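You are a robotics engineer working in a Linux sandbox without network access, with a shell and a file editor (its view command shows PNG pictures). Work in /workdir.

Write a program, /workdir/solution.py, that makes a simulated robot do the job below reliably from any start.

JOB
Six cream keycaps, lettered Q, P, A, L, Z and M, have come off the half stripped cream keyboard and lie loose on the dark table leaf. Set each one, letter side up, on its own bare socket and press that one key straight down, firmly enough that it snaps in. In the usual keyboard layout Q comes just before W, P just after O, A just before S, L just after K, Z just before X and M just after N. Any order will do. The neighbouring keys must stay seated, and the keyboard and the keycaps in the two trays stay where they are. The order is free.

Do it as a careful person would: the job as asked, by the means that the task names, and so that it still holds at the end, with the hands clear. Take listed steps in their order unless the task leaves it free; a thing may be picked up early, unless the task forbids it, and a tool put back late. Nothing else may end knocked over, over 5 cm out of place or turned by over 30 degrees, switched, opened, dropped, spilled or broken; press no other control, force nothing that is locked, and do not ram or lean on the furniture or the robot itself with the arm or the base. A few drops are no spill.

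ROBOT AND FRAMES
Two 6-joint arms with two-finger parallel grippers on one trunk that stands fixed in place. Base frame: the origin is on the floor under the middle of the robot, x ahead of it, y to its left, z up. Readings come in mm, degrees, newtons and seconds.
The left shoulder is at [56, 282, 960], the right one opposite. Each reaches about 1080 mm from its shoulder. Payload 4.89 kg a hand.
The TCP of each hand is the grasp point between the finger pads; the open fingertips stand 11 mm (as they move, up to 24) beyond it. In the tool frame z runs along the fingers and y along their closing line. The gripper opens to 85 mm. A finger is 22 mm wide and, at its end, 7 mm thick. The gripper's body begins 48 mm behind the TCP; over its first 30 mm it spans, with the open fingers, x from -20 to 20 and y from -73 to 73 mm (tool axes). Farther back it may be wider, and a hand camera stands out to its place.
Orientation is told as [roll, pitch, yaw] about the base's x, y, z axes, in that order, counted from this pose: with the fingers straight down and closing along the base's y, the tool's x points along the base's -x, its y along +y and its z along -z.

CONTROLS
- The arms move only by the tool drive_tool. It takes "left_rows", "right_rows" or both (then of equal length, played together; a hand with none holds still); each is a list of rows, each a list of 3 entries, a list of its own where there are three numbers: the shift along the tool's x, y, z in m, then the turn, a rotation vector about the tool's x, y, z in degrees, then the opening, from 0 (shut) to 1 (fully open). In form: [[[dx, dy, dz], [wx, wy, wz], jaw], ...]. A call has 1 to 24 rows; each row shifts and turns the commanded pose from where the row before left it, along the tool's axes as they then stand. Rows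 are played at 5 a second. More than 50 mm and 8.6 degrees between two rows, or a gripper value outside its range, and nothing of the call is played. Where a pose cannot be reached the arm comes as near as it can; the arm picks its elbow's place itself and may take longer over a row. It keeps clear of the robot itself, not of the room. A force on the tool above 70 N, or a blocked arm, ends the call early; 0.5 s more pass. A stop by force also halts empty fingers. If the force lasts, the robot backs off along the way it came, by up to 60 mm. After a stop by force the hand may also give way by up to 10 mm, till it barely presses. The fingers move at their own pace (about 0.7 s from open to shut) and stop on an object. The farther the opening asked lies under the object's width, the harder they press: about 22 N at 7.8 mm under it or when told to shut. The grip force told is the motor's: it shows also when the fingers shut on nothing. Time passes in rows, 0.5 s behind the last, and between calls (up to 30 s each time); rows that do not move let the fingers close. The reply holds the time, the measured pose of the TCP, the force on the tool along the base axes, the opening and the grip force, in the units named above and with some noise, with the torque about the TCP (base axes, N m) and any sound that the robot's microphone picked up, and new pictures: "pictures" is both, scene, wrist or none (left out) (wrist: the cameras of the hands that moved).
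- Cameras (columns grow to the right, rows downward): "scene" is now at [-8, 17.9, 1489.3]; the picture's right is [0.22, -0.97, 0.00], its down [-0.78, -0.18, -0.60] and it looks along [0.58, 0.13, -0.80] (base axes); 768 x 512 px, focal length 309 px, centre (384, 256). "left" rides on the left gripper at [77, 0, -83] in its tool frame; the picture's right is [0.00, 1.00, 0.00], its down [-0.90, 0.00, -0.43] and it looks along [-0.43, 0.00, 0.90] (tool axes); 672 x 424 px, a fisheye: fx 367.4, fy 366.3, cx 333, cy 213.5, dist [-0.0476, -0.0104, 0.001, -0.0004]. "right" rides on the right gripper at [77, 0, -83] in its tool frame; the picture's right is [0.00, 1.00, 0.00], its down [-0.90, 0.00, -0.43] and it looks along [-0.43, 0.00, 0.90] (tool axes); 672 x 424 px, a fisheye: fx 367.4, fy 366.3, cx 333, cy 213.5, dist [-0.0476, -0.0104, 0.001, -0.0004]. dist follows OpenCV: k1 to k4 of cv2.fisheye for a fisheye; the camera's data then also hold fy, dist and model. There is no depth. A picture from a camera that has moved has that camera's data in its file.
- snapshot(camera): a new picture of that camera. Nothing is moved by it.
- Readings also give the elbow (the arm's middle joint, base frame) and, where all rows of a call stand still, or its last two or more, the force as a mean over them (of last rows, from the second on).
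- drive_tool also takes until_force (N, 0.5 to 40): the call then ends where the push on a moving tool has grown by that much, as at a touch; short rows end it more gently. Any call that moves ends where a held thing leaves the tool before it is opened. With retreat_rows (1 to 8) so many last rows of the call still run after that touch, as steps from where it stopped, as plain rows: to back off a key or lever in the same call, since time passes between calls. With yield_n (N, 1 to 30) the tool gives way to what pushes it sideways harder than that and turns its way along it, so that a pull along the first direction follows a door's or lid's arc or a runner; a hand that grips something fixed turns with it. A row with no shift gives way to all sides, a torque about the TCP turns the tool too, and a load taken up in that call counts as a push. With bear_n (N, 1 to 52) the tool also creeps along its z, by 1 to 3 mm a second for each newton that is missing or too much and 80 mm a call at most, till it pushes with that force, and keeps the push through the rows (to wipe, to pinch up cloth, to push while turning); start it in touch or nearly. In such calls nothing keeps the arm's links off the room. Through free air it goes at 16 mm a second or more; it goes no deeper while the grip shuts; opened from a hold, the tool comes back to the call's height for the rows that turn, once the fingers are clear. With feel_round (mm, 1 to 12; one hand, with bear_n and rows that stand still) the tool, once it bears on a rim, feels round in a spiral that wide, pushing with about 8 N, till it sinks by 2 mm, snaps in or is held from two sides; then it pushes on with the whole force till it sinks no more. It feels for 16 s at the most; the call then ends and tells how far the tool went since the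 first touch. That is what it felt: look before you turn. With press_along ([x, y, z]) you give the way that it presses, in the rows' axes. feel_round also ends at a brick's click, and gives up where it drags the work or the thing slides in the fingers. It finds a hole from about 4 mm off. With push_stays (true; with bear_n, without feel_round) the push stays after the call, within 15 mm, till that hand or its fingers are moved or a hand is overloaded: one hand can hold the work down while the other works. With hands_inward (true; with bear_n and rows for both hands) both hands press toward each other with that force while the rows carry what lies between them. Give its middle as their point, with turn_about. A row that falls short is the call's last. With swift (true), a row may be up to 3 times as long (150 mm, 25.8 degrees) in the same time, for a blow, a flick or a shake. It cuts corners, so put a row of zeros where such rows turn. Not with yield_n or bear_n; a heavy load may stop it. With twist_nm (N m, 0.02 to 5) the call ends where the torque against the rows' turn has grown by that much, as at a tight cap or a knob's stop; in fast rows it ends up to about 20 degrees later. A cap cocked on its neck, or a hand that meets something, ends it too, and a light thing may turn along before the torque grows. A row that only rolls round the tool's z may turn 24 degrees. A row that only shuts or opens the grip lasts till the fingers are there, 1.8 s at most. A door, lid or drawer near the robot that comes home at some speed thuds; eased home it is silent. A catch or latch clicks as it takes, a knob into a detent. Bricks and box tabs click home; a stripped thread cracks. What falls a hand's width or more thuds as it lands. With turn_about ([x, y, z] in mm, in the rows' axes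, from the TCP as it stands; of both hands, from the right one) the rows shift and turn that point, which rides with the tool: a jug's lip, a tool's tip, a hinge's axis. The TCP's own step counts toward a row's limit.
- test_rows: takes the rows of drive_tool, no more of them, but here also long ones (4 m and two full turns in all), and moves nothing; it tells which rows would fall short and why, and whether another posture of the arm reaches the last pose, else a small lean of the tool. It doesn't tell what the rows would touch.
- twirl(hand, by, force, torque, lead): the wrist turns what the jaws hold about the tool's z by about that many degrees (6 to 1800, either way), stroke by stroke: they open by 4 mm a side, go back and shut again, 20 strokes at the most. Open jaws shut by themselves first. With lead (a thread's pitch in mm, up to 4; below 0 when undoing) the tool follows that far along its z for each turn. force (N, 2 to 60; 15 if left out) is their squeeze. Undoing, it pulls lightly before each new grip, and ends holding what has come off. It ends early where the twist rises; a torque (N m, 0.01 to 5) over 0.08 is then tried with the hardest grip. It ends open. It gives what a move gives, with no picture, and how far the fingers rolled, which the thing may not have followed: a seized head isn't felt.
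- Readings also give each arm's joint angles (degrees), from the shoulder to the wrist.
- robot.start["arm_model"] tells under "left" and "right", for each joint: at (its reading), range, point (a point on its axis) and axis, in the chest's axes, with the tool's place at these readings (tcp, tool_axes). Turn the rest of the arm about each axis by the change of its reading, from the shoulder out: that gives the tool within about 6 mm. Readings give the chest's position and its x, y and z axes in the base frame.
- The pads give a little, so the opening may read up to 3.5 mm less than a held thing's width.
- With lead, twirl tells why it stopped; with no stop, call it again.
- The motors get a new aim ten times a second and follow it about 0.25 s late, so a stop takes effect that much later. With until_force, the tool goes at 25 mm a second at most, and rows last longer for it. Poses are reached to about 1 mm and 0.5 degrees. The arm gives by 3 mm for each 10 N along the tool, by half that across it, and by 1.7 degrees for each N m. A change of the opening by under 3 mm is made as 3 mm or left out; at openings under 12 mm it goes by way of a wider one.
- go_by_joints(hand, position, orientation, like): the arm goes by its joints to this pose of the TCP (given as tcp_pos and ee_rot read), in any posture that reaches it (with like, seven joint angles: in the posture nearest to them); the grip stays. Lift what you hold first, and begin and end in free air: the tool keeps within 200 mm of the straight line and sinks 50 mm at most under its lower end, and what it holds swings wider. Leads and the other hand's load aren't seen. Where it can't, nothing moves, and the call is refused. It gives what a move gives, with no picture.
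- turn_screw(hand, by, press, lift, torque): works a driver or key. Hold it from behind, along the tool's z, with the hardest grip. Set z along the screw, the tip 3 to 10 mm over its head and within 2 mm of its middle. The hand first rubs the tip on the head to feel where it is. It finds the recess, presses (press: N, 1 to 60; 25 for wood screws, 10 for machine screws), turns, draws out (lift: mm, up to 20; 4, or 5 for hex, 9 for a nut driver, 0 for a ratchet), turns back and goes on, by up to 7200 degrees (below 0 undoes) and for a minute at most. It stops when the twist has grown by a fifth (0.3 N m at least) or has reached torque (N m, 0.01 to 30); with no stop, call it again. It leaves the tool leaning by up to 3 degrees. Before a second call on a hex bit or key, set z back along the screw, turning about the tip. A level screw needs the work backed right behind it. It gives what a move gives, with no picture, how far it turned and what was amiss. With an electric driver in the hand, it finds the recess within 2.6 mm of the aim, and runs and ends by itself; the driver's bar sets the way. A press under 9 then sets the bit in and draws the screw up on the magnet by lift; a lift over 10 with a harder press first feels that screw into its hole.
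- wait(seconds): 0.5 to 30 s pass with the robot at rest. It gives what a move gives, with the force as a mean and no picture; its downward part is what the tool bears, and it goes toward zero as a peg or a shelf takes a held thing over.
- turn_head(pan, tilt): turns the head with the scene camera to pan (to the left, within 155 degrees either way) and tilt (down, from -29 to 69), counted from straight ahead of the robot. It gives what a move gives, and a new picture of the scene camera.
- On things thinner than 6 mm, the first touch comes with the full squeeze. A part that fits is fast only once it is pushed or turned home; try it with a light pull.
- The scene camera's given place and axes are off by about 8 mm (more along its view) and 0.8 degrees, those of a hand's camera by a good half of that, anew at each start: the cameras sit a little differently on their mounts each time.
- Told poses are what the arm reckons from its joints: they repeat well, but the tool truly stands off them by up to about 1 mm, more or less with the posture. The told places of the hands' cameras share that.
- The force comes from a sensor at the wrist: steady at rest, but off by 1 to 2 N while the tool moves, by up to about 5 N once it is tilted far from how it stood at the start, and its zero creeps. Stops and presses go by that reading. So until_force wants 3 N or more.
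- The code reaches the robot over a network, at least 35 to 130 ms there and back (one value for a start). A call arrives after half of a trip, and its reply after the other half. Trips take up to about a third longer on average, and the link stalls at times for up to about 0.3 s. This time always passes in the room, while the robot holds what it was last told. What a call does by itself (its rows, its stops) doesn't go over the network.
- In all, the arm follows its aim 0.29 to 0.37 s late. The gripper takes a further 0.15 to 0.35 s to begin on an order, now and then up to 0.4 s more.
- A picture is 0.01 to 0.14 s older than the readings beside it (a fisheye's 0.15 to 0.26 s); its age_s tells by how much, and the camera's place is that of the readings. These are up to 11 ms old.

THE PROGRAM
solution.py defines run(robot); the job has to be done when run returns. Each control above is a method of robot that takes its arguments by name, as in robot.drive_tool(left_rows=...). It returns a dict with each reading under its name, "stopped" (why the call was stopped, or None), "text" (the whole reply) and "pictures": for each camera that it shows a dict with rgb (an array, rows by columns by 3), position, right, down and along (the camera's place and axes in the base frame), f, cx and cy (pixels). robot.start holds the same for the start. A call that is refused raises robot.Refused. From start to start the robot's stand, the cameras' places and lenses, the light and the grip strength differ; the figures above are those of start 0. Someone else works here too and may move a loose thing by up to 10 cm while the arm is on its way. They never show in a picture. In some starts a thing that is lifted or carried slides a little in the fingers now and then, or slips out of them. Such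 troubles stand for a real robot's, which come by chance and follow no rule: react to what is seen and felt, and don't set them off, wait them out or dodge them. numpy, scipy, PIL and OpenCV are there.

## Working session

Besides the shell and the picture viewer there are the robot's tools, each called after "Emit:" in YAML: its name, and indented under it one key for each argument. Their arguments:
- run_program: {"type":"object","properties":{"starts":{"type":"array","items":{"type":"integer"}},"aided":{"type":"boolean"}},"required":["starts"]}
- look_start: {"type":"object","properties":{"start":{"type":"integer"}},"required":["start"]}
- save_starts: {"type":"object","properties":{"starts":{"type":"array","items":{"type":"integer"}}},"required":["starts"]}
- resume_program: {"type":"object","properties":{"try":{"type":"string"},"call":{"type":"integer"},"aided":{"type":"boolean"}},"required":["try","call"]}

Start 0 reads:
time: 0.0
left_tcp_pos: [538.4, 272.5, 1022.3]
left_ee_rot: [0.0, 0.0, 0.0]
left_contact_force: [0.0, 0.0, 0.0]
left_moment: [0.0, 0.0, 0.0]
left_opening: 85.1
left_finger_force: 0.0
left_joint angles: [1.6, 1.2, 0.0, 106.7, 107.9, 90.0, 1.6]
left_elbow: [68.9, 413.0, 1385.0]
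right_tcp_pos: [528.9, -184.9, 1011.9]
right_ee_rot: [0.0, 0.0, 0.0]
right_contact_force: [0.0, 0.0, 0.0]
right_moment: [0.0, 0.0, 0.0]
right_opening: 85.1
right_finger_force: 0.1
right_joint angles: [11.8, 5.0, 0.0, 104.2, 109.3, 90.0, 11.8]
right_elbow: [95.0, -406.2, 1383.1]
chest position: [0.1, 0.0, 960.0]
chest axes: [[1.0, -0.0002, 0.0], [0.0002, 1.0, 0.0], [0.0, 0.0, 1.0]]
head pan, tilt: [13.0, 53.3]
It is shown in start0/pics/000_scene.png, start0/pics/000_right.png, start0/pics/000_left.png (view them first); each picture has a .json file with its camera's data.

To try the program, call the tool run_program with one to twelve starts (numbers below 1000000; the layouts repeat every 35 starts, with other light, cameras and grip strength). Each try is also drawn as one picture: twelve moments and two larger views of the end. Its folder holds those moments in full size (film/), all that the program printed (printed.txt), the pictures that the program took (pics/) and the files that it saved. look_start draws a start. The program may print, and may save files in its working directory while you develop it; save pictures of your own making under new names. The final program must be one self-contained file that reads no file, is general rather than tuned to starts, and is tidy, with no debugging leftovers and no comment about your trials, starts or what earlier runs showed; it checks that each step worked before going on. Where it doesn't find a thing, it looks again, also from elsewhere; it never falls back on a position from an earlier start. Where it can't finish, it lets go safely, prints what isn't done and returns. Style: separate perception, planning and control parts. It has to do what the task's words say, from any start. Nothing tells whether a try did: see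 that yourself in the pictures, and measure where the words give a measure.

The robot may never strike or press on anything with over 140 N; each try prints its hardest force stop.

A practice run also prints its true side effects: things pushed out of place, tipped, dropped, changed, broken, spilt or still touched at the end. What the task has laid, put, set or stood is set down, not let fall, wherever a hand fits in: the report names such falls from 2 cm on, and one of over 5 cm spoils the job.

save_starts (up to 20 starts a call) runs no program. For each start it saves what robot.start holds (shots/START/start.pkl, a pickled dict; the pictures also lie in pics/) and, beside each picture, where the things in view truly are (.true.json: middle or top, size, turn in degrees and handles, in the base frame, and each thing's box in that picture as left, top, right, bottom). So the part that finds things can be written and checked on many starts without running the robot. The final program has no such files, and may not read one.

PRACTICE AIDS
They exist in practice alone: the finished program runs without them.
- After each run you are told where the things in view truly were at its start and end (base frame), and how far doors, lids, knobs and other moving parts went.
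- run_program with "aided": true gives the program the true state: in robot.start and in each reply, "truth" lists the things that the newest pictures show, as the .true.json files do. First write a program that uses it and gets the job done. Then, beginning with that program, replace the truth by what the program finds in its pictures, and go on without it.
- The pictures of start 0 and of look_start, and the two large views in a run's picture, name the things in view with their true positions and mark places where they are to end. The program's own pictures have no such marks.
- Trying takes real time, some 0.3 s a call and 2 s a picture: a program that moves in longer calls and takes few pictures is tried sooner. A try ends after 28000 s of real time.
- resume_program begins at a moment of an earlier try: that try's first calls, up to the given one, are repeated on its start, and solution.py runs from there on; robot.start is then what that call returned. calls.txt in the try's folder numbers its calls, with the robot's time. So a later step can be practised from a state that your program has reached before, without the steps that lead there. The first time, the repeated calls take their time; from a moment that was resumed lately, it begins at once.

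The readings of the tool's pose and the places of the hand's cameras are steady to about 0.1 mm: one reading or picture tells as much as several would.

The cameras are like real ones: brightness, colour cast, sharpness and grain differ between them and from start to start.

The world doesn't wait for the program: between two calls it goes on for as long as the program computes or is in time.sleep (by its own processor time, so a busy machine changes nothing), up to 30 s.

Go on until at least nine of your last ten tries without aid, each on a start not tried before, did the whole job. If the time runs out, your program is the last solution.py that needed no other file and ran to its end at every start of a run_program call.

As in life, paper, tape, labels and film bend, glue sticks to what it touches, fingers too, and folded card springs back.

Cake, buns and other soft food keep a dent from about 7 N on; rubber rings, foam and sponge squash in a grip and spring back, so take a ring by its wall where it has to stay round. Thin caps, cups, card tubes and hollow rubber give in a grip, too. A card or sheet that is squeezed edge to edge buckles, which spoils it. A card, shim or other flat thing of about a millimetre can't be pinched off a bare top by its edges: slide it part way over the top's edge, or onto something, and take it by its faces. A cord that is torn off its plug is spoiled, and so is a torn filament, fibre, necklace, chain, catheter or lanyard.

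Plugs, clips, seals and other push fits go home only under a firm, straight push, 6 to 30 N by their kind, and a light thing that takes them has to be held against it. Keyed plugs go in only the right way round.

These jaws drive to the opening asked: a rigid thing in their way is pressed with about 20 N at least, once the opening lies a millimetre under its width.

```bash
cd /workdir; ls -laR . | head -50; for f in start0/pics/*.json; do echo $f; cat $f; echo; done; nproc; free -g; python3 -c "import cv2, scipy, numpy; print(cv2.__version__, scipy.__version__, numpy.__version__)"; pip list 2>/dev/null
```

```text
.:
total 16
drwxr-xr-x  4 agent agent 4096 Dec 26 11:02 .
drwxr-xr-x 22 root  root  4096 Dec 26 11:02 ..
drwxr-xr-x  2 agent agent 4096 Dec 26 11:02 pics
drwxr-xr-x  3 agent agent 4096 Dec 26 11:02 start0

./pics:
total 8
drwxr-xr-x 2 agent agent 4096 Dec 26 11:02 .
drwxr-xr-x 4 agent agent 4096 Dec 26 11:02 ..

./start0:
total 12
drwxr-xr-x 3 agent agent 4096 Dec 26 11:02 .
drwxr-xr-x 4 agent agent 4096 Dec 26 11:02 ..
drwxr-xr-x 2 agent agent 4096 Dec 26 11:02 pics

./start0/pics:
total 1336
drwxr-xr-x 2 agent agent   4096 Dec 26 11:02 .
drwxr-xr-x 3 agent agent   4096 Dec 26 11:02 ..
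-rw-r--r-- 1 agent agent    270 Jan  1  1970 000_left.json
-rw-r--r-- 1 agent agent 427648 Jan  1  1970 000_left.png
-rw-r--r-- 1 agent agent    271 Jan  1  1970 000_right.json
-rw-r--r-- 1 agent agent 430149 Jan  1  1970 000_right.png
-rw-r--r-- 1 agent agent    194 Jan  1  1970 000_scene.json
-rw-r--r-- 1 agent agent 482005 Jan  1  1970 000_scene.png
start0/pics/000_left.json
{"position": [461.4, 272.3, 1105.1], "right": [-0.0005, 1.0, 0.0002], "down": [0.9031, 0.0003, 0.4296], "along": [0.4296, 0.0004, -0.9031], "f": 367.4, "cx": 333.0, "cy": 213.5, "fy": 366.3, "dist": [-0.0476, -0.0104, 0.001, -0.0004], "model": "fisheye", "age_s": 0.171}
start0/pics/000_right.json
{"position": [451.5, -185.5, 1095.0], "right": [-0.0011, 1.0, 0.0007], "down": [0.9032, 0.0007, 0.4292], "along": [0.4292, 0.0011, -0.9032], "f": 367.4, "cx": 333.0, "cy": 213.5, "fy": 366.3, "dist": [-0.0476, -0.0104, 0.001, -0.0004], "model": "fisheye", "age_s": 0.187}
start0/pics/000_scene.json
{"position": [-8.0, 17.9, 1489.3], "right": [0.2241, -0.9746, 0.0], "down": [-0.7815, -0.1797, -0.5974], "along": [0.5822, 0.1339, -0.8019], "f": 309.0, "cx": 384.0, "cy": 256.0, "age_s": 0.047}
2
               total        used        free      shared  buff/cache   available
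Mem:               3           0           3           0           0           3
Swap:              0           0           0
4.12.0 1.16.1 2.3.5
```

View /workdir/start0/pics/000_scene.png

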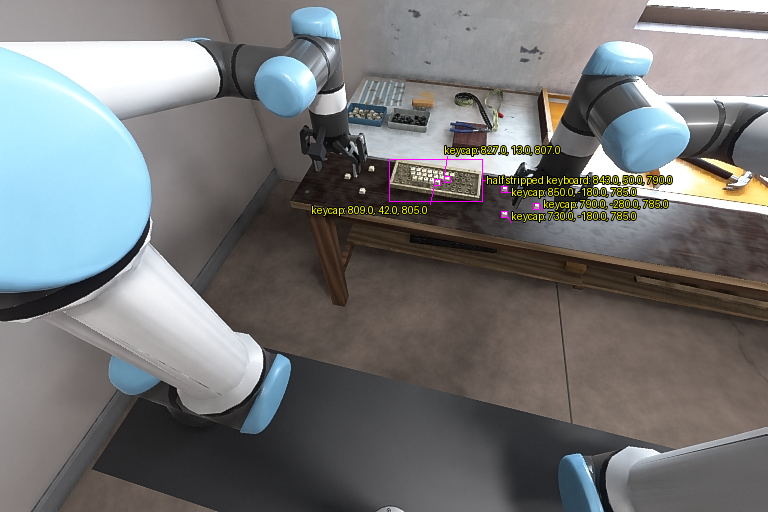

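View /workdir/start0/pics/000_right.png

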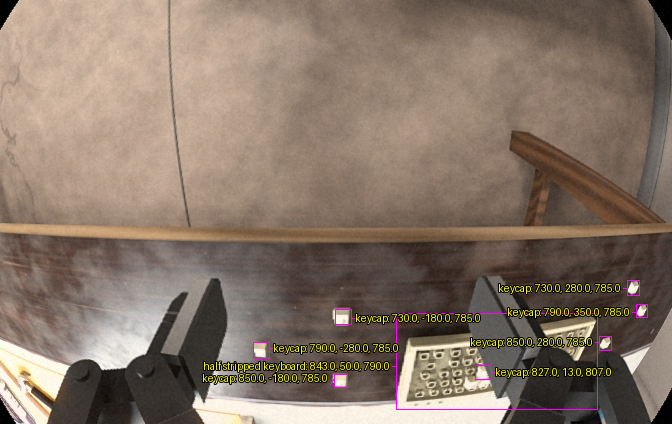

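View /workdir/start0/pics/000_left.png

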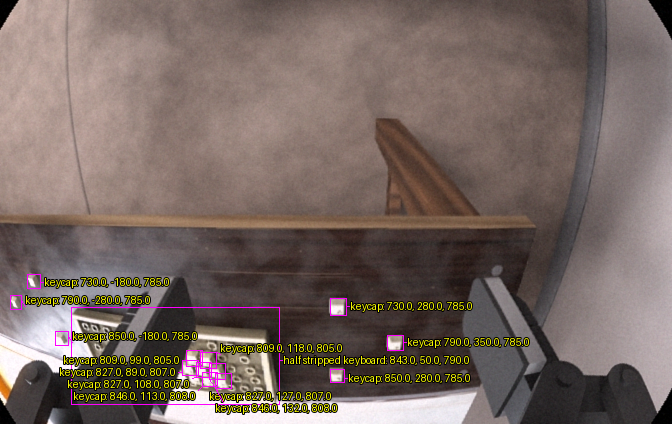

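Emit:
save_starts:
  starts: [0,1,2,3,4,5,6,7,8,9,10,11,12,13,14,15,16,17,18,19]

```text
shots/0: start.pkl, pics/000_scene.true.json, pics/000_right.true.json, pics/000_left.true.json
shots/1: start.pkl, pics/000_scene.true.json, pics/000_right.true.json, pics/000_left.true.json
shots/2: start.pkl, pics/000_scene.true.json, pics/000_right.true.json, pics/000_left.true.json
shots/3: start.pkl, pics/000_scene.true.json, pics/000_right.true.json, pics/000_left.true.json
shots/4: start.pkl, pics/000_scene.true.json, pics/000_right.true.json, pics/000_left.true.json
shots/5: start.pkl, pics/000_scene.true.json, pics/000_right.true.json, pics/000_left.true.json
shots/6: start.pkl, pics/000_scene.true.json, pics/000_right.true.json, pics/000_left.true.json
shots/7: start.pkl, pics/000_scene.true.json, pics/000_right.true.json, pics/000_left.true.json
shots/8: start.pkl, pics/000_scene.true.json, pics/000_right.true.json, pics/000_left.true.json
shots/9: start.pkl, pics/000_scene.true.json, pics/000_right.true.json, pics/000_left.true.json
shots/10: start.pkl, pics/000_scene.true.json, pics/000_right.true.json, pics/000_left.true.json
shots/11: start.pkl, pics/000_scene.true.json, pics/000_right.true.json, pics/000_left.true.json
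shots/12: start.pkl, pics/000_scene.true.json, pics/000_right.true.json, pics/000_left.true.json
shots/13: start.pkl, pics/000_scene.true.json, pics/000_right.true.json, pics/000_left.true.json
shots/14: start.pkl, pics/000_scene.true.json, pics/000_right.true.json, pics/000_left.true.json
shots/15: start.pkl, pics/000_scene.true.json, pics/000_right.true.json, pics/000_left.true.json
shots/16: start.pkl, pics/000_scene.true.json, pics/000_right.true.json, pics/000_left.true.json
shots/17: start.pkl, pics/000_scene.true.json, pics/000_right.true.json, pics/000_left.true.json
shots/18: start.pkl, pics/000_scene.true.json, pics/000_right.true.json, pics/000_left.true.json
shots/19: start.pkl, pics/000_scene.true.json, pics/000_right.true.json, pics/000_left.true.json
```

```bash
cd /workdir; ls shots/0 shots/0/pics; cat shots/0/pics/000_scene.true.json; echo; cat shots/0/pics/000_left.true.json; echo; python3 -c "
import pickle
s=pickle.load(open('shots/0/start.pkl','rb'))
for k,v in s.items():
    if k=='pictures':
        for c,p in v.items(): print(c,{a:(b if a!='rgb' else b.shape) for a,b in p.items()})
    else: print(k,':',v)
"
```

```text
shots/0:
pics
start.pkl

shots/0/pics:
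000_left.json
000_left.png
000_left.true.json
000_right.json
000_right.png
000_right.true.json
000_scene.json
000_scene.png
000_scene.true.json
{"time_s": 0.0, "things": [{"name": "half stripped keyboard", "centre": [843.0, 50.0, 790.0], "size": [296.0, 143.0, 29.0], "yaw": -90.0, "tilt": 5, "foot_top_z": [769.0, 811.0], "box": [389, 159, 482, 201]}, {"name": "keycap", "centre": [730.0, -180.0, 785.0], "size": [18.0, 18.0, 10.0], "yaw": -90.0, "tilt": 0, "foot_top_z": [780.0, 790.0], "box": [501, 211, 507, 217]}, {"name": "keycap", "centre": [730.0, 280.0, 785.0], "size": [18.0, 18.0, 10.0], "yaw": -90.0, "tilt": 0, "foot_top_z": [780.0, 790.0]}, {"name": "keycap", "centre": [790.0, 350.0, 785.0], "size": [18.0, 18.0, 10.0], "yaw": -90.0, "tilt": 0, "foot_top_z": [780.0, 790.0]}, {"name": "keycap", "centre": [790.0, -280.0, 785.0], "size": [18.0, 18.0, 10.0], "yaw": -90.0, "tilt": 0, "foot_top_z": [780.0, 790.0], "box": [533, 203, 539, 209]}, {"name": "keycap", "centre": [809.0, 118.0, 805.0], "size": [18.0, 18.0, 10.0], "yaw": -90.0, "tilt": 5, "foot_top_z": [799.0, 811.0]}, {"name": "keycap", "centre": [809.0, 99.0, 805.0], "size": [18.0, 18.0, 10.0], "yaw": -90.0, "tilt": 5, "foot_top_z": [799.0, 811.0]}, {"name": "keycap", "centre": [827.0, 127.0, 807.0], "size": [18.0, 18.0, 10.0], "yaw": -90.0, "tilt": 5, "foot_top_z": [801.0, 812.0]}, {"name": "keycap", "centre": [850.0, 280.0, 785.0], "size": [18.0, 18.0, 10.0], "yaw": -90.0, "tilt": 0, "foot_top_z": [780.0, 790.0]}, {"name": "keycap", "centre": [850.0, -180.0, 785.0], "size": [18.0, 18.0, 10.0], "yaw": -90.0, "tilt": 0, "foot_top_z": [780.0, 790.0], "box": [501, 186, 507, 192]}, {"name": "keycap", "centre": [827.0, 108.0, 807.0], "size": [18.0, 18.0, 10.0], "yaw": -90.0, "tilt": 5, "foot_top_z": [801.0, 812.0]},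 {"name": "keycap", "centre": [846.0, 132.0, 808.0], "size": [18.0, 18.0, 10.0], "yaw": -90.0, "tilt": 5, "foot_top_z": [803.0, 814.0]}, {"name": "keycap", "centre": [827.0, 89.0, 807.0], "size": [18.0, 18.0, 10.0], "yaw": -90.0, "tilt": 5, "foot_top_z": [801.0, 812.0]}, {"name": "keycap", "centre": [846.0, 113.0, 808.0], "size": [18.0, 18.0, 10.0], "yaw": -90.0, "tilt": 5, "foot_top_z": [803.0, 814.0]}, {"name": "keycap", "centre": [827.0, 13.0, 807.0], "size": [18.0, 18.0, 10.0], "yaw": -90.0, "tilt": 5, "foot_top_z": [801.0, 812.0], "box": [444, 176, 450, 182]}, {"name": "keycap", "centre": [809.0, 42.0, 805.0], "size": [18.0, 18.0, 10.0], "yaw": -90.0, "tilt": 5, "foot_top_z": [799.0, 811.0], "box": [434, 179, 440, 185]}]}
{"time_s": 0.0, "things": [{"name": "half stripped keyboard", "centre": [843.0, 50.0, 790.0], "size": [296.0, 143.0, 29.0], "yaw": -90.0, "tilt": 5, "foot_top_z": [769.0, 811.0], "box": [71, 307, 279, 404]}, {"name": "keycap", "centre": [730.0, -180.0, 785.0], "size": [18.0, 18.0, 10.0], "yaw": -90.0, "tilt": 0, "foot_top_z": [780.0, 790.0], "box": [27, 274, 40, 288]}, {"name": "keycap", "centre": [730.0, 280.0, 785.0], "size": [18.0, 18.0, 10.0], "yaw": -90.0, "tilt": 0, "foot_top_z": [780.0, 790.0], "box": [330, 298, 346, 315]}, {"name": "keycap", "centre": [790.0, 350.0, 785.0], "size": [18.0, 18.0, 10.0], "yaw": -90.0, "tilt": 0, "foot_top_z": [780.0, 790.0], "box": [387, 335, 403, 350]}, {"name": "keycap", "centre": [790.0, -280.0, 785.0], "size": [18.0, 18.0, 10.0], "yaw": -90.0, "tilt": 0, "foot_top_z": [780.0, 790.0], "box": [10, 295, 21, 309]}, {"name": "keycap", "centre": [809.0, 118.0, 805.0], "size": [18.0, 18.0, 10.0], "yaw": -90.0, "tilt": 5, "foot_top_z": [799.0, 811.0], "box": [200, 352, 216, 368]}, {"name": "keycap", "centre": [809.0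, 99.0, 805.0], "size": [18.0, 18.0, 10.0], "yaw": -90.0, "tilt": 5, "foot_top_z": [799.0, 811.0], "box": [186, 350, 202, 366]}, {"name": "keycap", "centre": [827.0, 127.0, 807.0], "size": [18.0, 18.0, 10.0], "yaw": -90.0, "tilt": 5, "foot_top_z": [801.0, 812.0], "box": [209, 363, 225, 379]}, {"name": "keycap", "centre": [850.0, 280.0, 785.0], "size": [18.0, 18.0, 10.0], "yaw": -90.0, "tilt": 0, "foot_top_z": [780.0, 790.0], "box": [330, 369, 344, 382]}, {"name": "keycap", "centre": [850.0, -180.0, 785.0], "size": [18.0, 18.0, 10.0], "yaw": -90.0, "tilt": 0, "foot_top_z": [780.0, 790.0], "box": [55, 331, 68, 345]}, {"name": "keycap", "centre": [827.0, 108.0, 807.0], "size": [18.0, 18.0, 10.0], "yaw": -90.0, "tilt": 5, "foot_top_z": [801.0, 812.0], "box": [196, 362, 211, 377]}, {"name": "keycap", "centre": [846.0, 132.0, 808.0], "size": [18.0, 18.0, 10.0], "yaw": -90.0, "tilt": 5, "foot_top_z": [803.0, 814.0], "box": [215, 373, 231, 388]}, {"name": "keycap", "centre": [827.0, 89.0, 807.0], "size": [18.0, 18.0, 10.0], "yaw": -90.0, "tilt": 5, "foot_top_z": [801.0, 812.0], "box": [182, 360, 198, 375]}, {"name": "keycap", "centre": [846.0, 113.0, 808.0], "size": [18.0, 18.0, 10.0], "yaw": -90.0, "tilt": 5, "foot_top_z": [803.0, 814.0], "box": [202, 372, 217, 386]}, {"name": "keycap", "centre": [827.0, 13.0, 807.0], "size": [18.0, 18.0, 10.0], "yaw": -90.0, "tilt": 5, "foot_top_z": [801.0, 812.0]}, {"name": "keycap", "centre": [809.0, 42.0, 805.0], "size": [18.0, 18.0, 10.0], "yaw": -90.0, "tilt": 5, "foot_top_z": [799.0, 811.0]}]}
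stopped : None
text : time: 0.0
left_tcp_pos: [538.4, 272.5, 1022.3]
left_ee_rot: [0.0, 0.0, 0.0]
left_contact_force: [0.0, 0.0, 0.0]
left_moment: [0.0, 0.0, 0.0]
left_opening: 85.1
left_finger_force: 0.0
left_joint angles: [1.6, 1.2, 0.0, 106.7, 107.9, 90.0, 1.6]
left_elbow: [68.9, 413.0, 1385.0]
right_tcp_pos: [528.9, -184.9, 1011.9]
right_ee_rot: [0.0, 0.0, 0.0]
right_contact_force: [0.0, 0.0, 0.0]
right_moment: [0.0, 0.0, 0.0]
right_opening: 85.1
right_finger_force: 0.1
right_joint angles: [11.8, 5.0, 0.0, 104.2, 109.3, 90.0, 11.8]
right_elbow: [95.0, -406.2, 1383.1]
chest position: [0.1, 0.0, 960.0]
chest axes: [[1.0, -0.0002, 0.0], [0.0002, 1.0, 0.0], [0.0, 0.0, 1.0]]
head pan, tilt: [13.0, 53.3]
time : 0.0
left_tcp_pos : [538.4, 272.5, 1022.3]
left_ee_rot : [0.0, 0.0, 0.0]
left_contact_force : [0.0, 0.0, 0.0]
left_moment : [0.0, 0.0, 0.0]
left_opening : 85.1
left_finger_force : 0.0
left_joint angles : [1.6, 1.2, 0.0, 106.7, 107.9, 90.0, 1.6]
left_elbow : [68.9, 413.0, 1385.0]
right_tcp_pos : [528.9, -184.9, 1011.9]
right_ee_rot : [0.0, 0.0, 0.0]
right_contact_force : [0.0, 0.0, 0.0]
right_moment : [0.0, 0.0, 0.0]
right_opening : 85.1
right_finger_force : 0.1
right_joint angles : [11.8, 5.0, 0.0, 104.2, 109.3, 90.0, 11.8]
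right_elbow : [95.0, -406.2, 1383.1]
chest position : [0.1, 0.0, 960.0]
chest axes : [[1.0, -0.0002, 0.0], [0.0002, 1.0, 0.0], [0.0, 0.0, 1.0]]
head pan, tilt : [13.0, 53.3]
scene {'position': array([  -8. ,   17.9, 1489.3]), 'right': array([ 0.2241, -0.9746,  0.    ]), 'down': array([-0.7815, -0.1797, -0.5974]), 'along': array([ 0.5822,  0.1339, -0.8019]), 'f': 309.0, 'cx': 384.0, 'cy': 256.0, 'age_s': 0.047, 'rgb': (512, 768, 3)}
right {'position': array([ 451.5, -185.5, 1095. ]), 'right': array([-1.1e-03,  1.0e+00,  7.0e-04]), 'down': array([9.032e-01, 7.000e-04, 4.292e-01]), 'along': array([ 0.4292,  0.0011, -0.9032]), 'f': 367.4, 'cx': 333.0, 'cy': 213.5, 'fy': 366.3, 'dist': array([-0.0476, -0.0104,  0.001 , -0.0004]), 'model': 'fisheye', 'age_s': 0.187, 'rgb': (424, 672, 3)}
left {'position': array([ 461.4,  272.3, 1105.1]), 'right': array([-5.e-04,  1.e+00,  2.e-04]), 'down': array([9.031e-01, 3.000e-04, 4.296e-01]), 'along': array([ 4.296e-01,  4.000e-04, -9.031e-01]), 'f': 367.4, 'cx': 333.0, 'cy': 213.5, 'fy': 366.3, 'dist': array([-0.0476, -0.0104,  0.001 , -0.0004]), 'model': 'fisheye', 'age_s': 0.171, 'rgb': (424, 672, 3)}
arm_model : {'left': {'at': [1.61, 1.23, 0.0, 106.66, 107.92, 89.99, 1.59], 'range': [[-170.0, 170.0], [-95.0, 112.0], [0.0, 0.0], [2.0, 164.0], [-66.0, 273.0], [-170.0, 170.0], [-175.0, 175.0]], 'point': [[60.0, 420.0, 0.0], [56.1, 282.1, 0.0], [56.1, 282.1, 0.0], [69.0, 412.7, 424.9], [441.8, 402.3, 304.4], [438.3, 275.3, 304.4], [538.3, 272.5, 204.5]], 'axis': [[0.0, 0.0, -1.0], [0.0281, 0.9996, 0.0], [0.0, 0.0, 0.0], [0.0281, 0.9996, 0.0], [-0.0281, -0.9996, 0.0], [0.9996, -0.0281, 0.0003], [-0.0003, 0.0001, 1.0]], 'slides': [False, False, False, False, False, False, False], 'tcp': [538.3, 272.5, 62.4], 'tool_axes': [[-1.0, 0.0004, -0.0003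], [0.0004, 1.0, -0.0001], [0.0003, -0.0001, -1.0]]}, 'right': {'at': [11.83, 5.03, 0.0, 104.23, 109.25, 89.98, 11.82], 'range': [[-170.0, 170.0], [-95.0, 112.0], [0.0, 0.0], [2.0, 164.0], [-66.0, 273.0], [-170.0, 170.0], [-175.0, 175.0]], 'point': [[60.0, -420.0, 0.0], [31.7, -284.9, 0.0], [31.7, -284.9, 0.0], [95.0, -405.5, 423.4], [457.2, -329.7, 294.1], [431.2, -205.4, 294.1], [529.0, -184.8, 194.0]], 'axis': [[0.0, 0.0, 1.0], [-0.205, 0.9788, 0.0], [0.0, 0.0, 0.0], [-0.205, 0.9788, 0.0], [0.205, -0.9788, 0.0], [-0.9788, -0.205, 0.0002], [-0.0002, 0.0003, -1.0]], 'slides': [False, False, False, False, False, False, False], 'tcp': [529.0, -184.8, 52.0], 'tool_axes': [[-1.0, -0.0001, 0.0002], [-0.0001, 1.0, 0.0003], [-0.0002, 0.0003, -1.0]]}}
```

Emit:
save_starts:
  starts: [20,21,22,23,24]

```text
shots/20: start.pkl, pics/000_scene.true.json, pics/000_right.true.json, pics/000_left.true.json
shots/21: start.pkl, pics/000_scene.true.json, pics/000_right.true.json, pics/000_left.true.json
shots/22: start.pkl, pics/000_scene.true.json, pics/000_right.true.json, pics/000_left.true.json
shots/23: start.pkl, pics/000_scene.true.json, pics/000_right.true.json, pics/000_left.true.json
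shots/24: start.pkl, pics/000_scene.true.json, pics/000_right.true.json, pics/000_left.true.json
```

```bash
cd /workdir; mkdir -p dev; cat > dev/summ.py <<'E'
import json,pickle,numpy as np,cv2
for s in range(25):
    th={}
    for c in ['scene','left','right']:
        for t in json.load(open(f'shots/{s}/pics/000_{c}.true.json'))['things']:
            th[(t['name'],tuple(t['centre']))]=t
    st=pickle.load(open(f'shots/{s}/start.pkl','rb'))
    print('---',s,st['left_tcp_pos'],st['right_tcp_pos'],st['head pan, tilt'],st['chest position'],st['left_ee_rot'])
    for k,t in th.items():
        if t['name']!='keycap': print('  ',t['name'],t['centre'],t['size'],t['yaw'],t['tilt'],t['foot_top_z'])
    print('   loose',[(t['centre'],t['yaw'],t['tilt']) for t in th.values() if t['name']=='keycap' and t['tilt']!=5])
ims=[]
for s in range(25):
    im=cv2.imread(f'shots/{s}/pics/000_scene.png')
    ims.append(im[40:300,220:640])
cv2.imwrite('dev/m.png',np.vstack([np.hstack(ims[i*4:i*4+4]) for i in range(5)]))
E
python3 dev/summ.py
```

```text
--- 0 [538.4, 272.5, 1022.3] [528.9, -184.9, 1011.9] [13.0, 53.3] [0.1, 0.0, 960.0] [0.0, 0.0, 0.0]
   half stripped keyboard [843.0, 50.0, 790.0] [296.0, 143.0, 29.0] -90.0 5 [769.0, 811.0]
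   loose [([730.0, -180.0, 785.0], -90.0, 0), ([730.0, 280.0, 785.0], -90.0, 0), ([790.0, 350.0, 785.0], -90.0, 0), ([790.0, -280.0, 785.0], -90.0, 0), ([850.0, 280.0, 785.0], -90.0, 0), ([850.0, -180.0, 785.0], -90.0, 0)]
--- 1 [511.0, 231.8, 1075.3] [522.2, -203.6, 1071.9] [3.9, 41.7] [0.1, -0.2, 959.9] [0.0, 0.0, 0.1]
   half stripped keyboard [843.0, -50.0, 790.0] [296.0, 143.0, 29.0] -90.0 5 [769.0, 811.0]
   loose [([730.0, -280.0, 785.0], -90.0, 0), ([730.0, 180.0, 785.0], -90.0, 0), ([790.0, 250.0, 785.0], -90.0, 0), ([790.0, -380.0, 785.0], -90.0, 0)]
--- 2 [576.3, 224.3, 1089.0] [558.2, -204.2, 1052.7] [-3.7, 44.4] [0.1, 0.0, 959.9] [0.0, 0.0, 0.0]
   half stripped keyboard [843.0, 0.0, 790.0] [296.0, 143.0, 29.0] -90.0 5 [769.0, 811.0]
   loose [([730.0, -230.0, 785.0], -90.0, 0), ([730.0, 230.0, 785.0], -90.0, 0), ([790.0, -330.0, 785.0], -90.0, 0), ([790.0, 300.0, 785.0], -90.0, 0), ([850.0, -230.0, 785.0], -90.0, 0), ([850.0, 230.0, 785.0], -90.0, 0)]
--- 3 [566.9, 240.8, 1000.7] [631.4, -216.2, 1001.8] [2.0, 35.8] [0.1, -0.1, 960.0] [-0.1, 0.0, 0.0]
   half stripped keyboard [843.0, 50.0, 790.0] [296.0, 143.0, 29.0] -90.0 5 [769.0, 811.0]
   loose [([730.0, -180.0, 785.0], -90.0, 0), ([730.0, 280.0, 785.0], -90.0, 0), ([790.0, -280.0, 785.0], -90.0, 0), ([850.0, -180.0, 785.0], -90.0, 0), ([790.0, 350.0, 785.0], -90.0, 0), ([850.0, 280.0, 785.0], -90.0, 0)]
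--- 4 [705.8, 280.5, 1017.1] [685.6, -408.8, 1032.8] [-13.5, 50.0] [0.0, -0.1, 960.0] [0.0, 0.0, 0.0]
   half stripped keyboard [843.0, -50.0, 790.0] [296.0, 143.0, 29.0] -90.0 5 [769.0, 811.0]
   loose [([790.0, 250.0, 785.0], -90.0, 0), ([730.0, 180.0, 785.0], -90.0, 0), ([790.0, -380.0, 785.0], -90.0, 0), ([730.0, -280.0, 785.0], -90.0, 0), ([850.0, 180.0, 785.0], -90.0, 0), ([850.0, -280.0, 785.0], -90.0, 0)]
--- 5 [567.7, 182.4, 1084.9] [631.1, -248.1, 1097.5] [-14.6, 35.6] [0.1, -0.1, 960.0] [0.0, 0.0, 0.0]
   half stripped keyboard [843.0, 0.0, 790.0] [296.0, 143.0, 29.0] -90.0 5 [769.0, 811.0]
   loose [([730.0, -230.0, 785.0], -90.0, 0), ([730.0, 230.0, 785.0], -90.0, 0), ([790.0, -330.0, 785.0], -90.0, 0), ([850.0, -230.0, 785.0], -90.0, 0), ([790.0, 300.0, 785.0], -90.0, 0)]
--- 6 [550.9, 248.2, 1054.5] [609.9, -265.7, 1081.5] [1.1, 44.4] [-0.0, 0.0, 959.9] [0.0, -0.1, 0.0]
   half stripped keyboard [843.0, 50.0, 790.0] [296.0, 143.0, 29.0] -90.0 5 [769.0, 811.0]
   loose [([730.0, 280.0, 785.0], -90.0, 0), ([730.0, -180.0, 785.0], -90.0, 0), ([790.0, -280.0, 785.0], -90.0, 0), ([790.0, 350.0, 785.0], -90.0, 0), ([850.0, -180.0, 785.0], -90.0, 0), ([850.0, 280.0, 785.0], -90.0, 0)]
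--- 7 [697.5, 311.9, 1040.8] [490.1, -272.0, 1092.6] [-11.2, 48.2] [0.1, 0.1, 959.8] [-0.1, 0.0, -0.1]
   half stripped keyboard [843.0, -50.0, 790.0] [296.0, 143.0, 29.0] -90.0 5 [769.0, 811.0]
   loose [([790.0, 250.0, 785.0], -90.0, 0), ([730.0, 180.0, 785.0], -90.0, 0), ([850.0, 180.0, 785.0], -90.0, 0), ([730.0, -280.0, 785.0], -90.0, 0)]
--- 8 [527.0, 191.2, 1057.5] [694.5, -268.4, 994.3] [-9.1, 43.7] [-0.1, -0.0, 960.1] [0.0, 0.0, 0.0]
   half stripped keyboard [843.0, 0.0, 790.0] [296.0, 143.0, 29.0] -90.0 5 [769.0, 811.0]
   loose [([730.0, -230.0, 785.0], -90.0, 0), ([790.0, -330.0, 785.0], -90.0, 0), ([850.0, -230.0, 785.0], -90.0, 0), ([730.0, 230.0, 785.0], -90.0, 0)]
--- 9 [582.9, 224.0, 1059.0] [616.5, -256.1, 1092.8] [-9.0, 28.7] [-0.1, 0.0, 959.9] [0.0, 0.0, 0.0]
   half stripped keyboard [843.0, 50.0, 790.0] [296.0, 143.0, 29.0] -90.0 5 [769.0, 811.0]
   loose [([730.0, 280.0, 785.0], -90.0, 0), ([730.0, -180.0, 785.0], -90.0, 0), ([790.0, -280.0, 785.0], -90.0, 0), ([790.0, 350.0, 785.0], -90.0, 0)]
--- 10 [600.0, 222.7, 995.5] [605.0, -294.0, 1002.8] [-14.0, 34.7] [0.2, 0.1, 959.9] [0.0, 0.0, 0.0]
   half stripped keyboard [843.0, -50.0, 790.0] [296.0, 143.0, 29.0] -90.0 5 [769.0, 811.0]
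   loose [([730.0, 180.0, 785.0], -90.0, 0), ([730.0, -280.0, 785.0], -90.0, 0), ([790.0, 250.0, 785.0], -90.0, 0), ([790.0, -380.0, 785.0], -90.0, 0), ([850.0, -280.0, 785.0], -90.0, 0), ([850.0, 180.0, 785.0], -90.0, 0)]
--- 11 [685.0, 253.6, 994.5] [707.6, -305.7, 1032.2] [-8.5, 37.5] [0.2, 0.0, 960.0] [0.0, 0.0, -0.1]
   half stripped keyboard [843.0, 0.0, 790.0] [296.0, 143.0, 29.0] -90.0 5 [769.0, 811.0]
   loose [([730.0, 230.0, 785.0], -90.0, 0), ([790.0, 300.0, 785.0], -90.0, 0), ([730.0, -230.0, 785.0], -90.0, 0), ([790.0, -330.0, 785.0], -90.0, 0), ([850.0, 230.0, 785.0], -90.0, 0), ([850.0, -230.0, 785.0], -90.0, 0)]
--- 12 [581.9, 282.0, 1060.6] [611.5, -243.5, 1087.1] [-3.5, 33.7] [0.2, -0.1, 959.9] [0.0, -0.1, 0.0]
   half stripped keyboard [843.0, 50.0, 790.0] [296.0, 143.0, 29.0] -90.0 5 [769.0, 811.0]
   loose [([730.0, 280.0, 785.0], -90.0, 0), ([730.0, -180.0, 785.0], -90.0, 0), ([790.0, 350.0, 785.0], -90.0, 0), ([790.0, -280.0, 785.0], -90.0, 0), ([850.0, 280.0, 785.0], -90.0, 0), ([850.0, -180.0, 785.0], -90.0, 0)]
--- 13 [544.3, 133.5, 1071.2] [500.3, -252.5, 1089.1] [10.8, 28.7] [-0.0, -0.1, 960.1] [0.0, 0.0, 0.0]
   half stripped keyboard [843.0, -50.0, 790.0] [296.0, 143.0, 29.0] -90.0 5 [769.0, 811.0]
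   loose [([730.0, 180.0, 785.0], -90.0, 0), ([730.0, -280.0, 785.0], -90.0, 0), ([790.0, 250.0, 785.0], -90.0, 0), ([850.0, 180.0, 785.0], -90.0, 0)]
--- 14 [593.4, 314.0, 1014.1] [657.5, -262.8, 1006.8] [12.0, 50.1] [0.2, -0.0, 960.0] [0.0, 0.0, 0.0]
   half stripped keyboard [843.0, 0.0, 790.0] [296.0, 143.0, 29.0] -90.0 5 [769.0, 811.0]
   loose [([730.0, -230.0, 785.0], -90.0, 0), ([790.0, -330.0, 785.0], -90.0, 0), ([730.0, 230.0, 785.0], -90.0, 0), ([850.0, -230.0, 785.0], -90.0, 0), ([790.0, 300.0, 785.0], -90.0, 0), ([850.0, 230.0, 785.0], -90.0, 0)]
--- 15 [701.3, 269.6, 1022.6] [553.1, -233.8, 1060.7] [-7.1, 49.9] [-0.0, -0.0, 960.0] [0.0, 0.1, -0.1]
   half stripped keyboard [843.0, 50.0, 790.0] [296.0, 143.0, 29.0] -90.0 5 [769.0, 811.0]
   loose [([730.0, 280.0, 785.0], -90.0, 0), ([790.0, 350.0, 785.0], -90.0, 0), ([850.0, 280.0, 785.0], -90.0, 0)]
--- 16 [653.3, 191.1, 1007.2] [510.8, -230.3, 1060.7] [1.1, 36.8] [0.0, -0.1, 959.8] [0.0, 0.0, 0.0]
   half stripped keyboard [843.0, -50.0, 790.0] [296.0, 143.0, 29.0] -90.0 5 [769.0, 811.0]
   loose [([730.0, 180.0, 785.0], -90.0, 0), ([790.0, 250.0, 785.0], -90.0, 0), ([850.0, 180.0, 785.0], -90.0, 0), ([730.0, -280.0, 785.0], -90.0, 0)]
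--- 17 [575.8, 288.4, 1011.9] [564.2, -210.7, 1081.6] [11.1, 53.1] [0.2, -0.1, 959.9] [0.0, 0.0, 0.0]
   half stripped keyboard [843.0, 0.0, 790.0] [296.0, 143.0, 29.0] -90.0 5 [769.0, 811.0]
   loose [([730.0, 230.0, 785.0], -90.0, 0), ([790.0, 300.0, 785.0], -90.0, 0), ([730.0, -230.0, 785.0], -90.0, 0), ([850.0, 230.0, 785.0], -90.0, 0), ([790.0, -330.0, 785.0], -90.0, 0), ([850.0, -230.0, 785.0], -90.0, 0)]
--- 18 [576.2, 314.6, 1076.6] [622.9, -215.5, 996.6] [13.6, 46.4] [-0.0, -0.2, 960.1] [0.0, 0.0, 0.0]
   half stripped keyboard [843.0, 50.0, 790.0] [296.0, 143.0, 29.0] -90.0 5 [769.0, 811.0]
   loose [([730.0, -180.0, 785.0], -90.0, 0), ([790.0, -280.0, 785.0], -90.0, 0), ([850.0, -180.0, 785.0], -90.0, 0), ([730.0, 280.0, 785.0], -90.0, 0), ([790.0, 350.0, 785.0], -90.0, 0)]
--- 19 [527.1, 190.4, 1025.9] [548.9, -276.7, 1044.7] [-16.2, 44.4] [-0.0, 0.1, 959.9] [0.0, 0.0, 0.0]
   half stripped keyboard [843.0, -50.0, 790.0] [296.0, 143.0, 29.0] -90.0 5 [769.0, 811.0]
   loose [([730.0, 180.0, 785.0], -90.0, 0), ([730.0, -280.0, 785.0], -90.0, 0), ([790.0, 250.0, 785.0], -90.0, 0), ([790.0, -380.0, 785.0], -90.0, 0), ([850.0, -280.0, 785.0], -90.0, 0), ([850.0, 180.0, 785.0], -90.0, 0)]
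--- 20 [620.0, 239.8, 1090.7] [534.2, -169.5, 1043.7] [-12.5, 48.4] [0.1, -0.1, 959.9] [0.0, 0.0, 0.0]
   half stripped keyboard [843.0, 0.0, 790.0] [296.0, 143.0, 29.0] -90.0 5 [769.0, 811.0]
   loose [([730.0, 230.0, 785.0], -90.0, 0), ([730.0, -230.0, 785.0], -90.0, 0), ([790.0, 300.0, 785.0], -90.0, 0), ([850.0, 230.0, 785.0], -90.0, 0), ([790.0, -330.0, 785.0], -90.0, 0)]
--- 21 [597.3, 303.2, 1012.2] [645.4, -180.9, 1000.0] [4.5, 32.4] [-0.1, 0.0, 960.0] [0.0, 0.0, 0.0]
   half stripped keyboard [843.0, 50.0, 790.0] [296.0, 143.0, 29.0] -90.0 5 [769.0, 811.0]
   loose [([730.0, -180.0, 785.0], -90.0, 0), ([730.0, 280.0, 785.0], -90.0, 0), ([790.0, -280.0, 785.0], -90.0, 0), ([850.0, -180.0, 785.0], -90.0, 0), ([790.0, 350.0, 785.0], -90.0, 0), ([850.0, 280.0, 785.0], -90.0, 0)]
--- 22 [525.2, 196.3, 1061.0] [513.2, -225.0, 1078.0] [8.9, 48.5] [0.1, -0.2, 960.0] [0.0, 0.0, 0.0]
   half stripped keyboard [843.0, -50.0, 790.0] [296.0, 143.0, 29.0] -90.0 5 [769.0, 811.0]
   loose [([730.0, 180.0, 785.0], -90.0, 0), ([730.0, -280.0, 785.0], -90.0, 0), ([790.0, 250.0, 785.0], -90.0, 0), ([850.0, 180.0, 785.0], -90.0, 0), ([790.0, -380.0, 785.0], -90.0, 0)]
--- 23 [524.3, 197.8, 1077.4] [655.2, -355.8, 1033.1] [13.4, 39.6] [-0.1, -0.2, 960.0] [0.0, 0.0, 0.0]
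   half stripped keyboard [843.0, 0.0, 790.0] [296.0, 143.0, 29.0] -90.0 5 [769.0, 811.0]
   loose [([790.0, -330.0, 785.0], -90.0, 0), ([730.0, -230.0, 785.0], -90.0, 0), ([850.0, -230.0, 785.0], -90.0, 0), ([730.0, 230.0, 785.0], -90.0, 0), ([790.0, 300.0, 785.0], -90.0, 0)]
--- 24 [574.1, 236.8, 1100.3] [658.8, -261.9, 1039.2] [-12.8, 41.3] [-0.3, 0.0, 959.9] [-0.1, 0.0, 0.0]
   half stripped keyboard [843.0, -50.0, 790.0] [296.0, 143.0, 29.0] -90.0 5 [769.0, 811.0]
   loose [([730.0, -280.0, 785.0], -90.0, 0), ([790.0, -380.0, 785.0], -90.0, 0), ([850.0, -280.0, 785.0], -90.0, 0), ([730.0, 180.0, 785.0], -90.0, 0)]
```

View /workdir/dev/m.png

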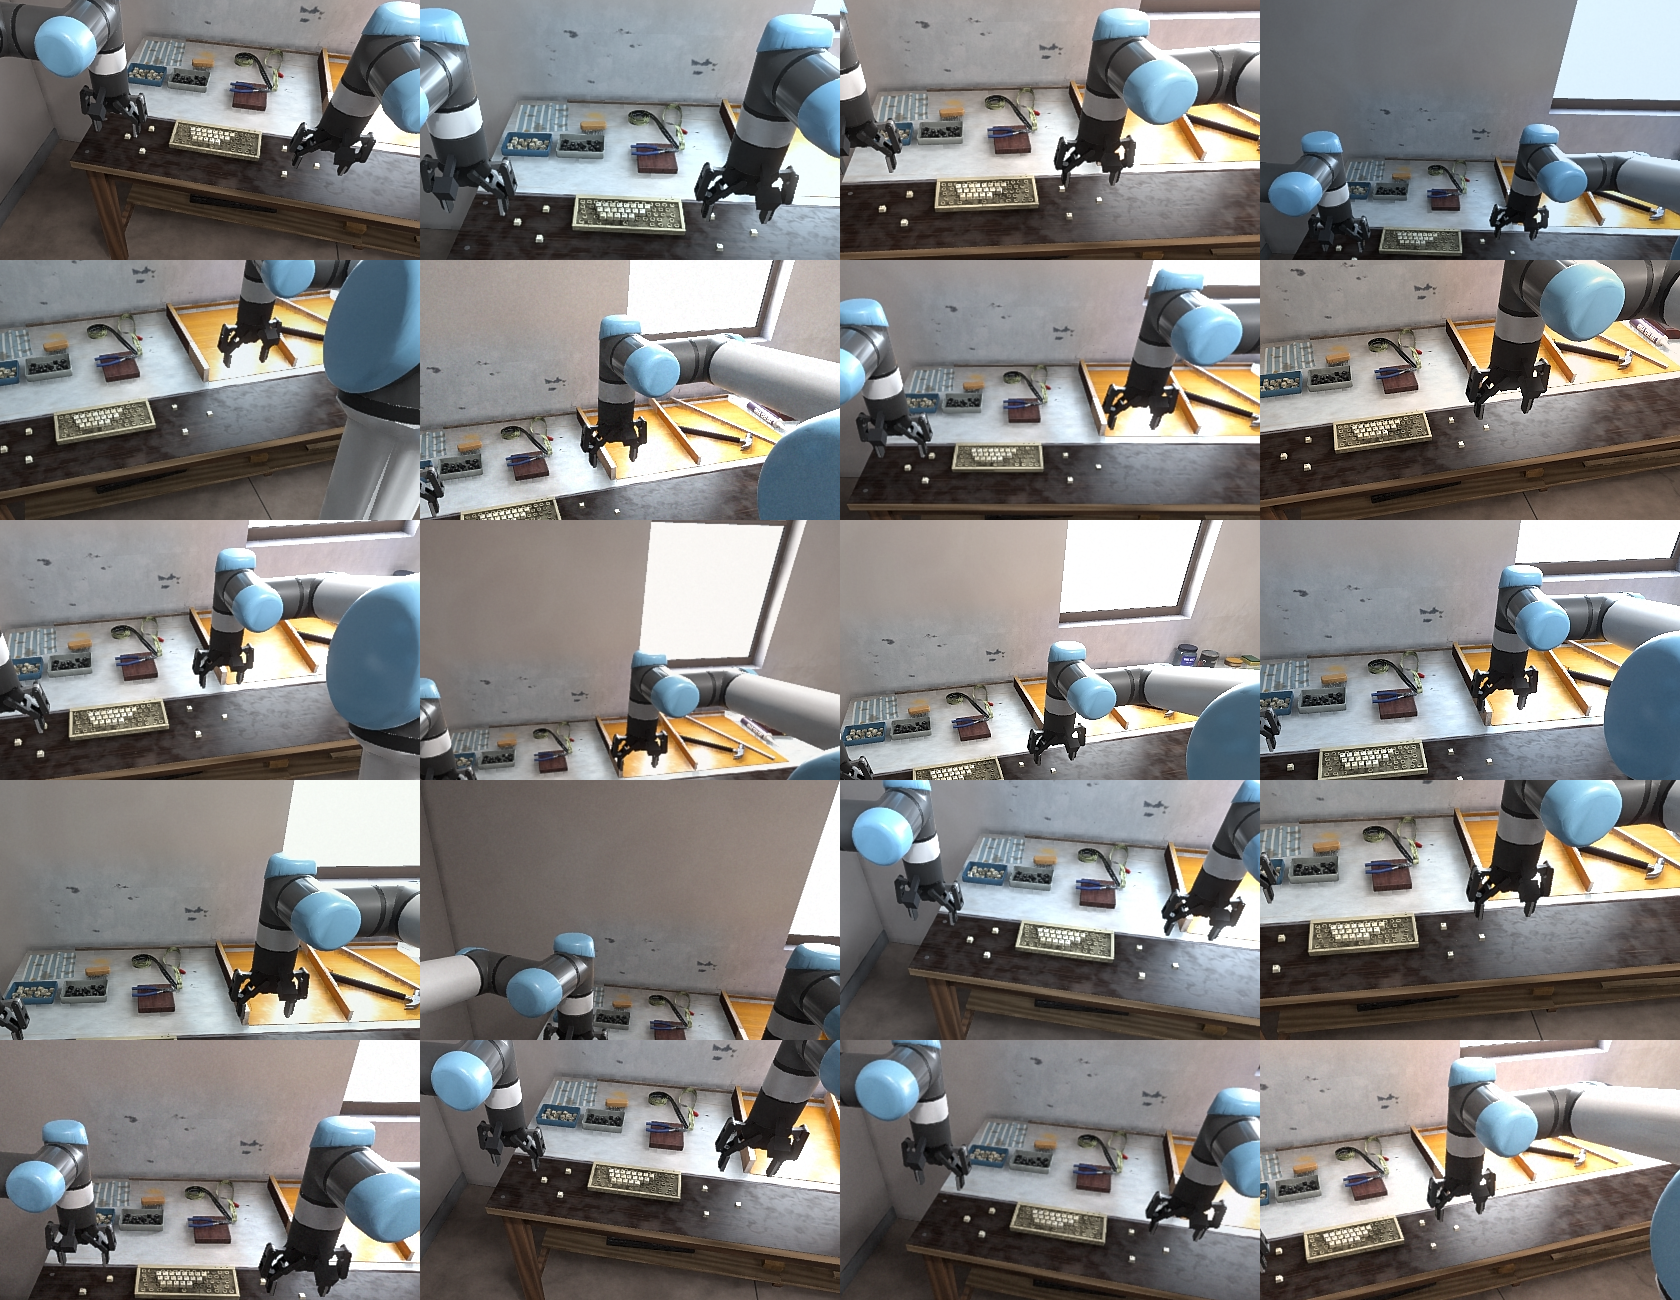

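```bash
cd /workdir; cat > solution.py <<'E'
import numpy as np, pickle
from scipy.spatial.transform import Rotation as Rot
R0=np.diag([-1.,1,-1])
def rot(rpy): return Rot.from_euler('xyz',rpy,degrees=True).as_matrix()@R0
class H:
    def __init__(s,robot,side):
        s.r=robot;s.side=side;s.last=robot.start;s.jaw=1.0
    def pose(s): return np.array(s.last[s.side+'_tcp_pos']),rot(s.last[s.side+'_ee_rot'])
    def go(s,p,R,jaw=None,step=40,**kw):
        if jaw is not None: s.jaw=jaw
        p0,Ra=s.pose(); p=np.array(p,float)
        w=Rot.from_matrix(Ra.T@R).as_rotvec()
        n=int(max(1,np.ceil(np.linalg.norm(p-p0)/step),np.ceil(np.degrees(np.linalg.norm(w))/8)))
        rows=[];Rc=Ra
        for i in range(n):
            rows.append([list(Rc.T@(p-p0)/n/1000),list(np.degrees(w/n)),s.jaw]);Rc=Rc@Rot.from_rotvec(w/n).as_matrix()
        rows+=[[[0,0,0],[0,0,0],s.jaw]]*2
        s.last=s.r.drive_tool(**{s.side+'_rows':rows},**kw)
        print(s.side,p,'->',s.last[s.side+'_tcp_pos'],s.last[s.side+'_ee_rot'],s.last['stopped'],s.last['time'])
        return s.last
def run(robot):
    L=H(robot,'left');Rr=H(robot,'right');log=[]
    ky=[t for t in robot.start['truth'] if 'keyboard' in t['name']][0]['centre'][1]
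    for p,rpy in [([830,ky+250,950],[0,0,0]),([790,ky+270,860],[0,0,0]),([770,ky+230,820],[0,0,0]),([830,ky+100,950],[0,0,0]),([860,ky,900],[0,0,0]),([860,ky+50,850],[0,0,0]),([840,ky-30,850],[0,0,0]),([880,ky,870],[0,25,0]),([830,ky+60,835],[0,-5,0]),([700,ky+300,1000],[0,0,0])]:
        r=L.go(p,rot(rpy),pictures='wrist');log.append(r)
    print(r['text'])
    for p,rpy in [([830,ky-270,950],[0,0,0]),([790,ky-270,860],[0,0,0]),([860,ky-50,850],[0,0,0])]:
        r=Rr.go(p,rot(rpy),pictures='wrist');log.append(r)
    r=Rr.go([860,ky-50,850],rot(rpy),jaw=0.2,pictures='both');log.append(r)
    r=Rr.go([860,ky-50,850],rot(rpy),jaw=0.0,pictures='both');log.append(r)
    pickle.dump(log,open('log.pkl','wb'))
E
```

```text
(no output)
```

Emit:
run_program:
  starts: [0]
  aided: true

```text
start 0: the program ran to its end; ended at 28 s after 15 calls; force stops 0; side effects: none; picture: runs/003_start0/film.png
truly, at the start (base frame, mm): half stripped keyboard middle [843.0, 50.0, 790.0], turned -90.0 degrees; keycap middle [730.0, -180.0, 785.0], turned -90.0 degrees; keycap middle [730.0, 280.0, 785.0], turned -90.0 degrees; keycap middle [790.0, 350.0, 785.0], turned -90.0 degrees; keycap middle [790.0, -280.0, 785.0], turned -90.0 degrees; keycap middle [809.0, 118.0, 805.0], turned -90.0 degrees; keycap middle [809.0, 99.0, 805.0], turned -90.0 degrees; keycap middle [827.0, 127.0, 807.0], turned -90.0 degrees; keycap middle [850.0, 280.0, 785.0], turned -90.0 degrees; keycap middle [850.0, -180.0, 785.0], turned -90.0 degrees; keycap middle [827.0, 108.0, 807.0], turned -90.0 degrees; keycap middle [846.0, 132.0, 808.0], turned -90.0 degrees; keycap middle [827.0, 89.0, 807.0], turned -90.0 degrees; keycap middle [846.0, 113.0, 808.0], turned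 -90.0 degrees; keycap middle [827.0, 13.0, 807.0], turned -90.0 degrees; keycap middle [809.0, 42.0, 805.0], turned -90.0 degrees
truly, at the end (base frame, mm): half stripped keyboard middle [843.0, 50.0, 790.0], turned -90.0 degrees; keycap middle [846.0, -1.0, 808.0], turned -90.0 degrees; keycap middle [846.0, 18.0, 808.0], turned -90.0 degrees; keycap middle [827.0, 13.0, 807.0], turned -90.0 degrees; keycap middle [846.0, 37.0, 808.0], turned -90.0 degrees; keycap middle [827.0, 32.0, 807.0], turned -90.0 degrees; keycap middle [846.0, 56.0, 808.0], turned -90.0 degrees; keycap middle [827.0, 51.0, 807.0], turned -90.0 degrees; keycap middle [809.0, 42.0, 805.0], turned -90.0 degrees; keycap middle [846.0, 75.0, 808.0], turned -90.0 degrees; keycap middle [827.0, 70.0, 807.0], turned -90.0 degrees; keycap middle [809.0, 61.0, 805.0], turned -90.0 degrees; keycap middle [846.0, 94.0, 808.0], turned -90.0 degrees; keycap middle [827.0, 89.0, 807.0], turned -90.0 degrees; keycap middle [809.0, 80.0, 805.0], turned -90.0 degrees; keycap middle [809.0, 99.0, 805.0], turned -90.0 degrees
left [830. 300. 950.] -> [830.5, 299.4, 950.3] [0.0, 0.0, 0.0] None 2.6
left [790. 320. 860.] -> [790.2, 320.3, 860.4] [0.0, 0.0, 0.0] None 4.3
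left [770. 280. 820.] -> [769.6, 279.9, 820.1] [0.0, 0.0, 0.0] None 5.8
left [830. 150. 950.] -> [829.6, 149.8, 949.8] [0.0, 0.0, 0.0] None 7.8
left [860.  50. 900.] -> [860.2, 49.6, 899.9] [0.0, 0.0, -0.1] None 9.4
left [860. 100. 850.] -> [860.1, 100.4, 850.8] [0.0, 0.0, 0.0] None 10.9
left [840.  20. 850.] -> [840.0, 19.5, 849.0] [0.0, 0.0, 0.0] None 12.5
left [880.  50. 870.] -> [852.3, 29.9, 855.8] [-0.2, 7.5, -0.1] None 13.7
left [830. 110. 835.] -> [829.1, 109.9, 835.3] [0.0, -5.0, 0.2] None 15.6
left [ 700.  350. 1000.] -> [701.0, 349.4, 1000.9] [0.2, 0.1, 0.0] None 18.2
time: 18.2
left_tcp_pos: [701.0, 349.4, 1000.9]
left_ee_rot: [0.2, 0.1, 0.0]
left_contact_force: [0.0, -0.5, -0.6]
left_mean force: [-0.69, 0.34, -0.05]
left_moment: [0.07, 0.01, 0.0]
left_opening: 85.1
left_finger_force: 0.0
left_joint angles: [-5.6, 21.5, 0.0, 85.2, 106.6, 90.2, -5.6]
left_elbow: [216.0, 428.0, 1355.0]
right_tcp_pos: [528.8, -184.4, 1011.9]
right_ee_rot: [0.0, 0.0, 0.0]
right_contact_force: [-0.6, 0.1, -0.2]
right_mean force: [-0.27, -0.16, 0.1]
right_moment: [0.01, -0.05, -0.01]
right_opening: 85.1
right_finger_force: 0.0
right_joint angles: [11.9, 5.0, 0.0, 104.2, 109.2, 90.0, 11.8]
right_elbow: [95.0, -404.9, 1383.1]
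left joints allow a turn about the tool's z of: [170.0, -180.0]
chest position: [0.0, 0.0, 960.0]
chest axes: [[1.0, 0.0001, 0.0], [-0.0001, 1.0, 0.0], [0.0, 0.0, 1.0]]
head pan, tilt: [13.0, 53.3]
right [ 830. -220.  950.] -> [829.8, -220.0, 950.4] [0.0, 0.0, 0.0] None 20.8
right [ 790. -220.  860.] -> [789.8, -219.4, 860.6] [0.0, 0.0, 0.0] None 22.5
right [860.   0. 850.] -> [859.6, -0.7, 849.3] [0.0, 0.0, 0.0] None 24.7
right [860.   0. 850.] -> [860.6, 0.6, 849.7] [0.0, 0.0, 0.0] None 26.0
right [860.   0. 850.] -> [859.7, 0.4, 850.5] [0.0, 0.0, 0.0] None 27.6
```

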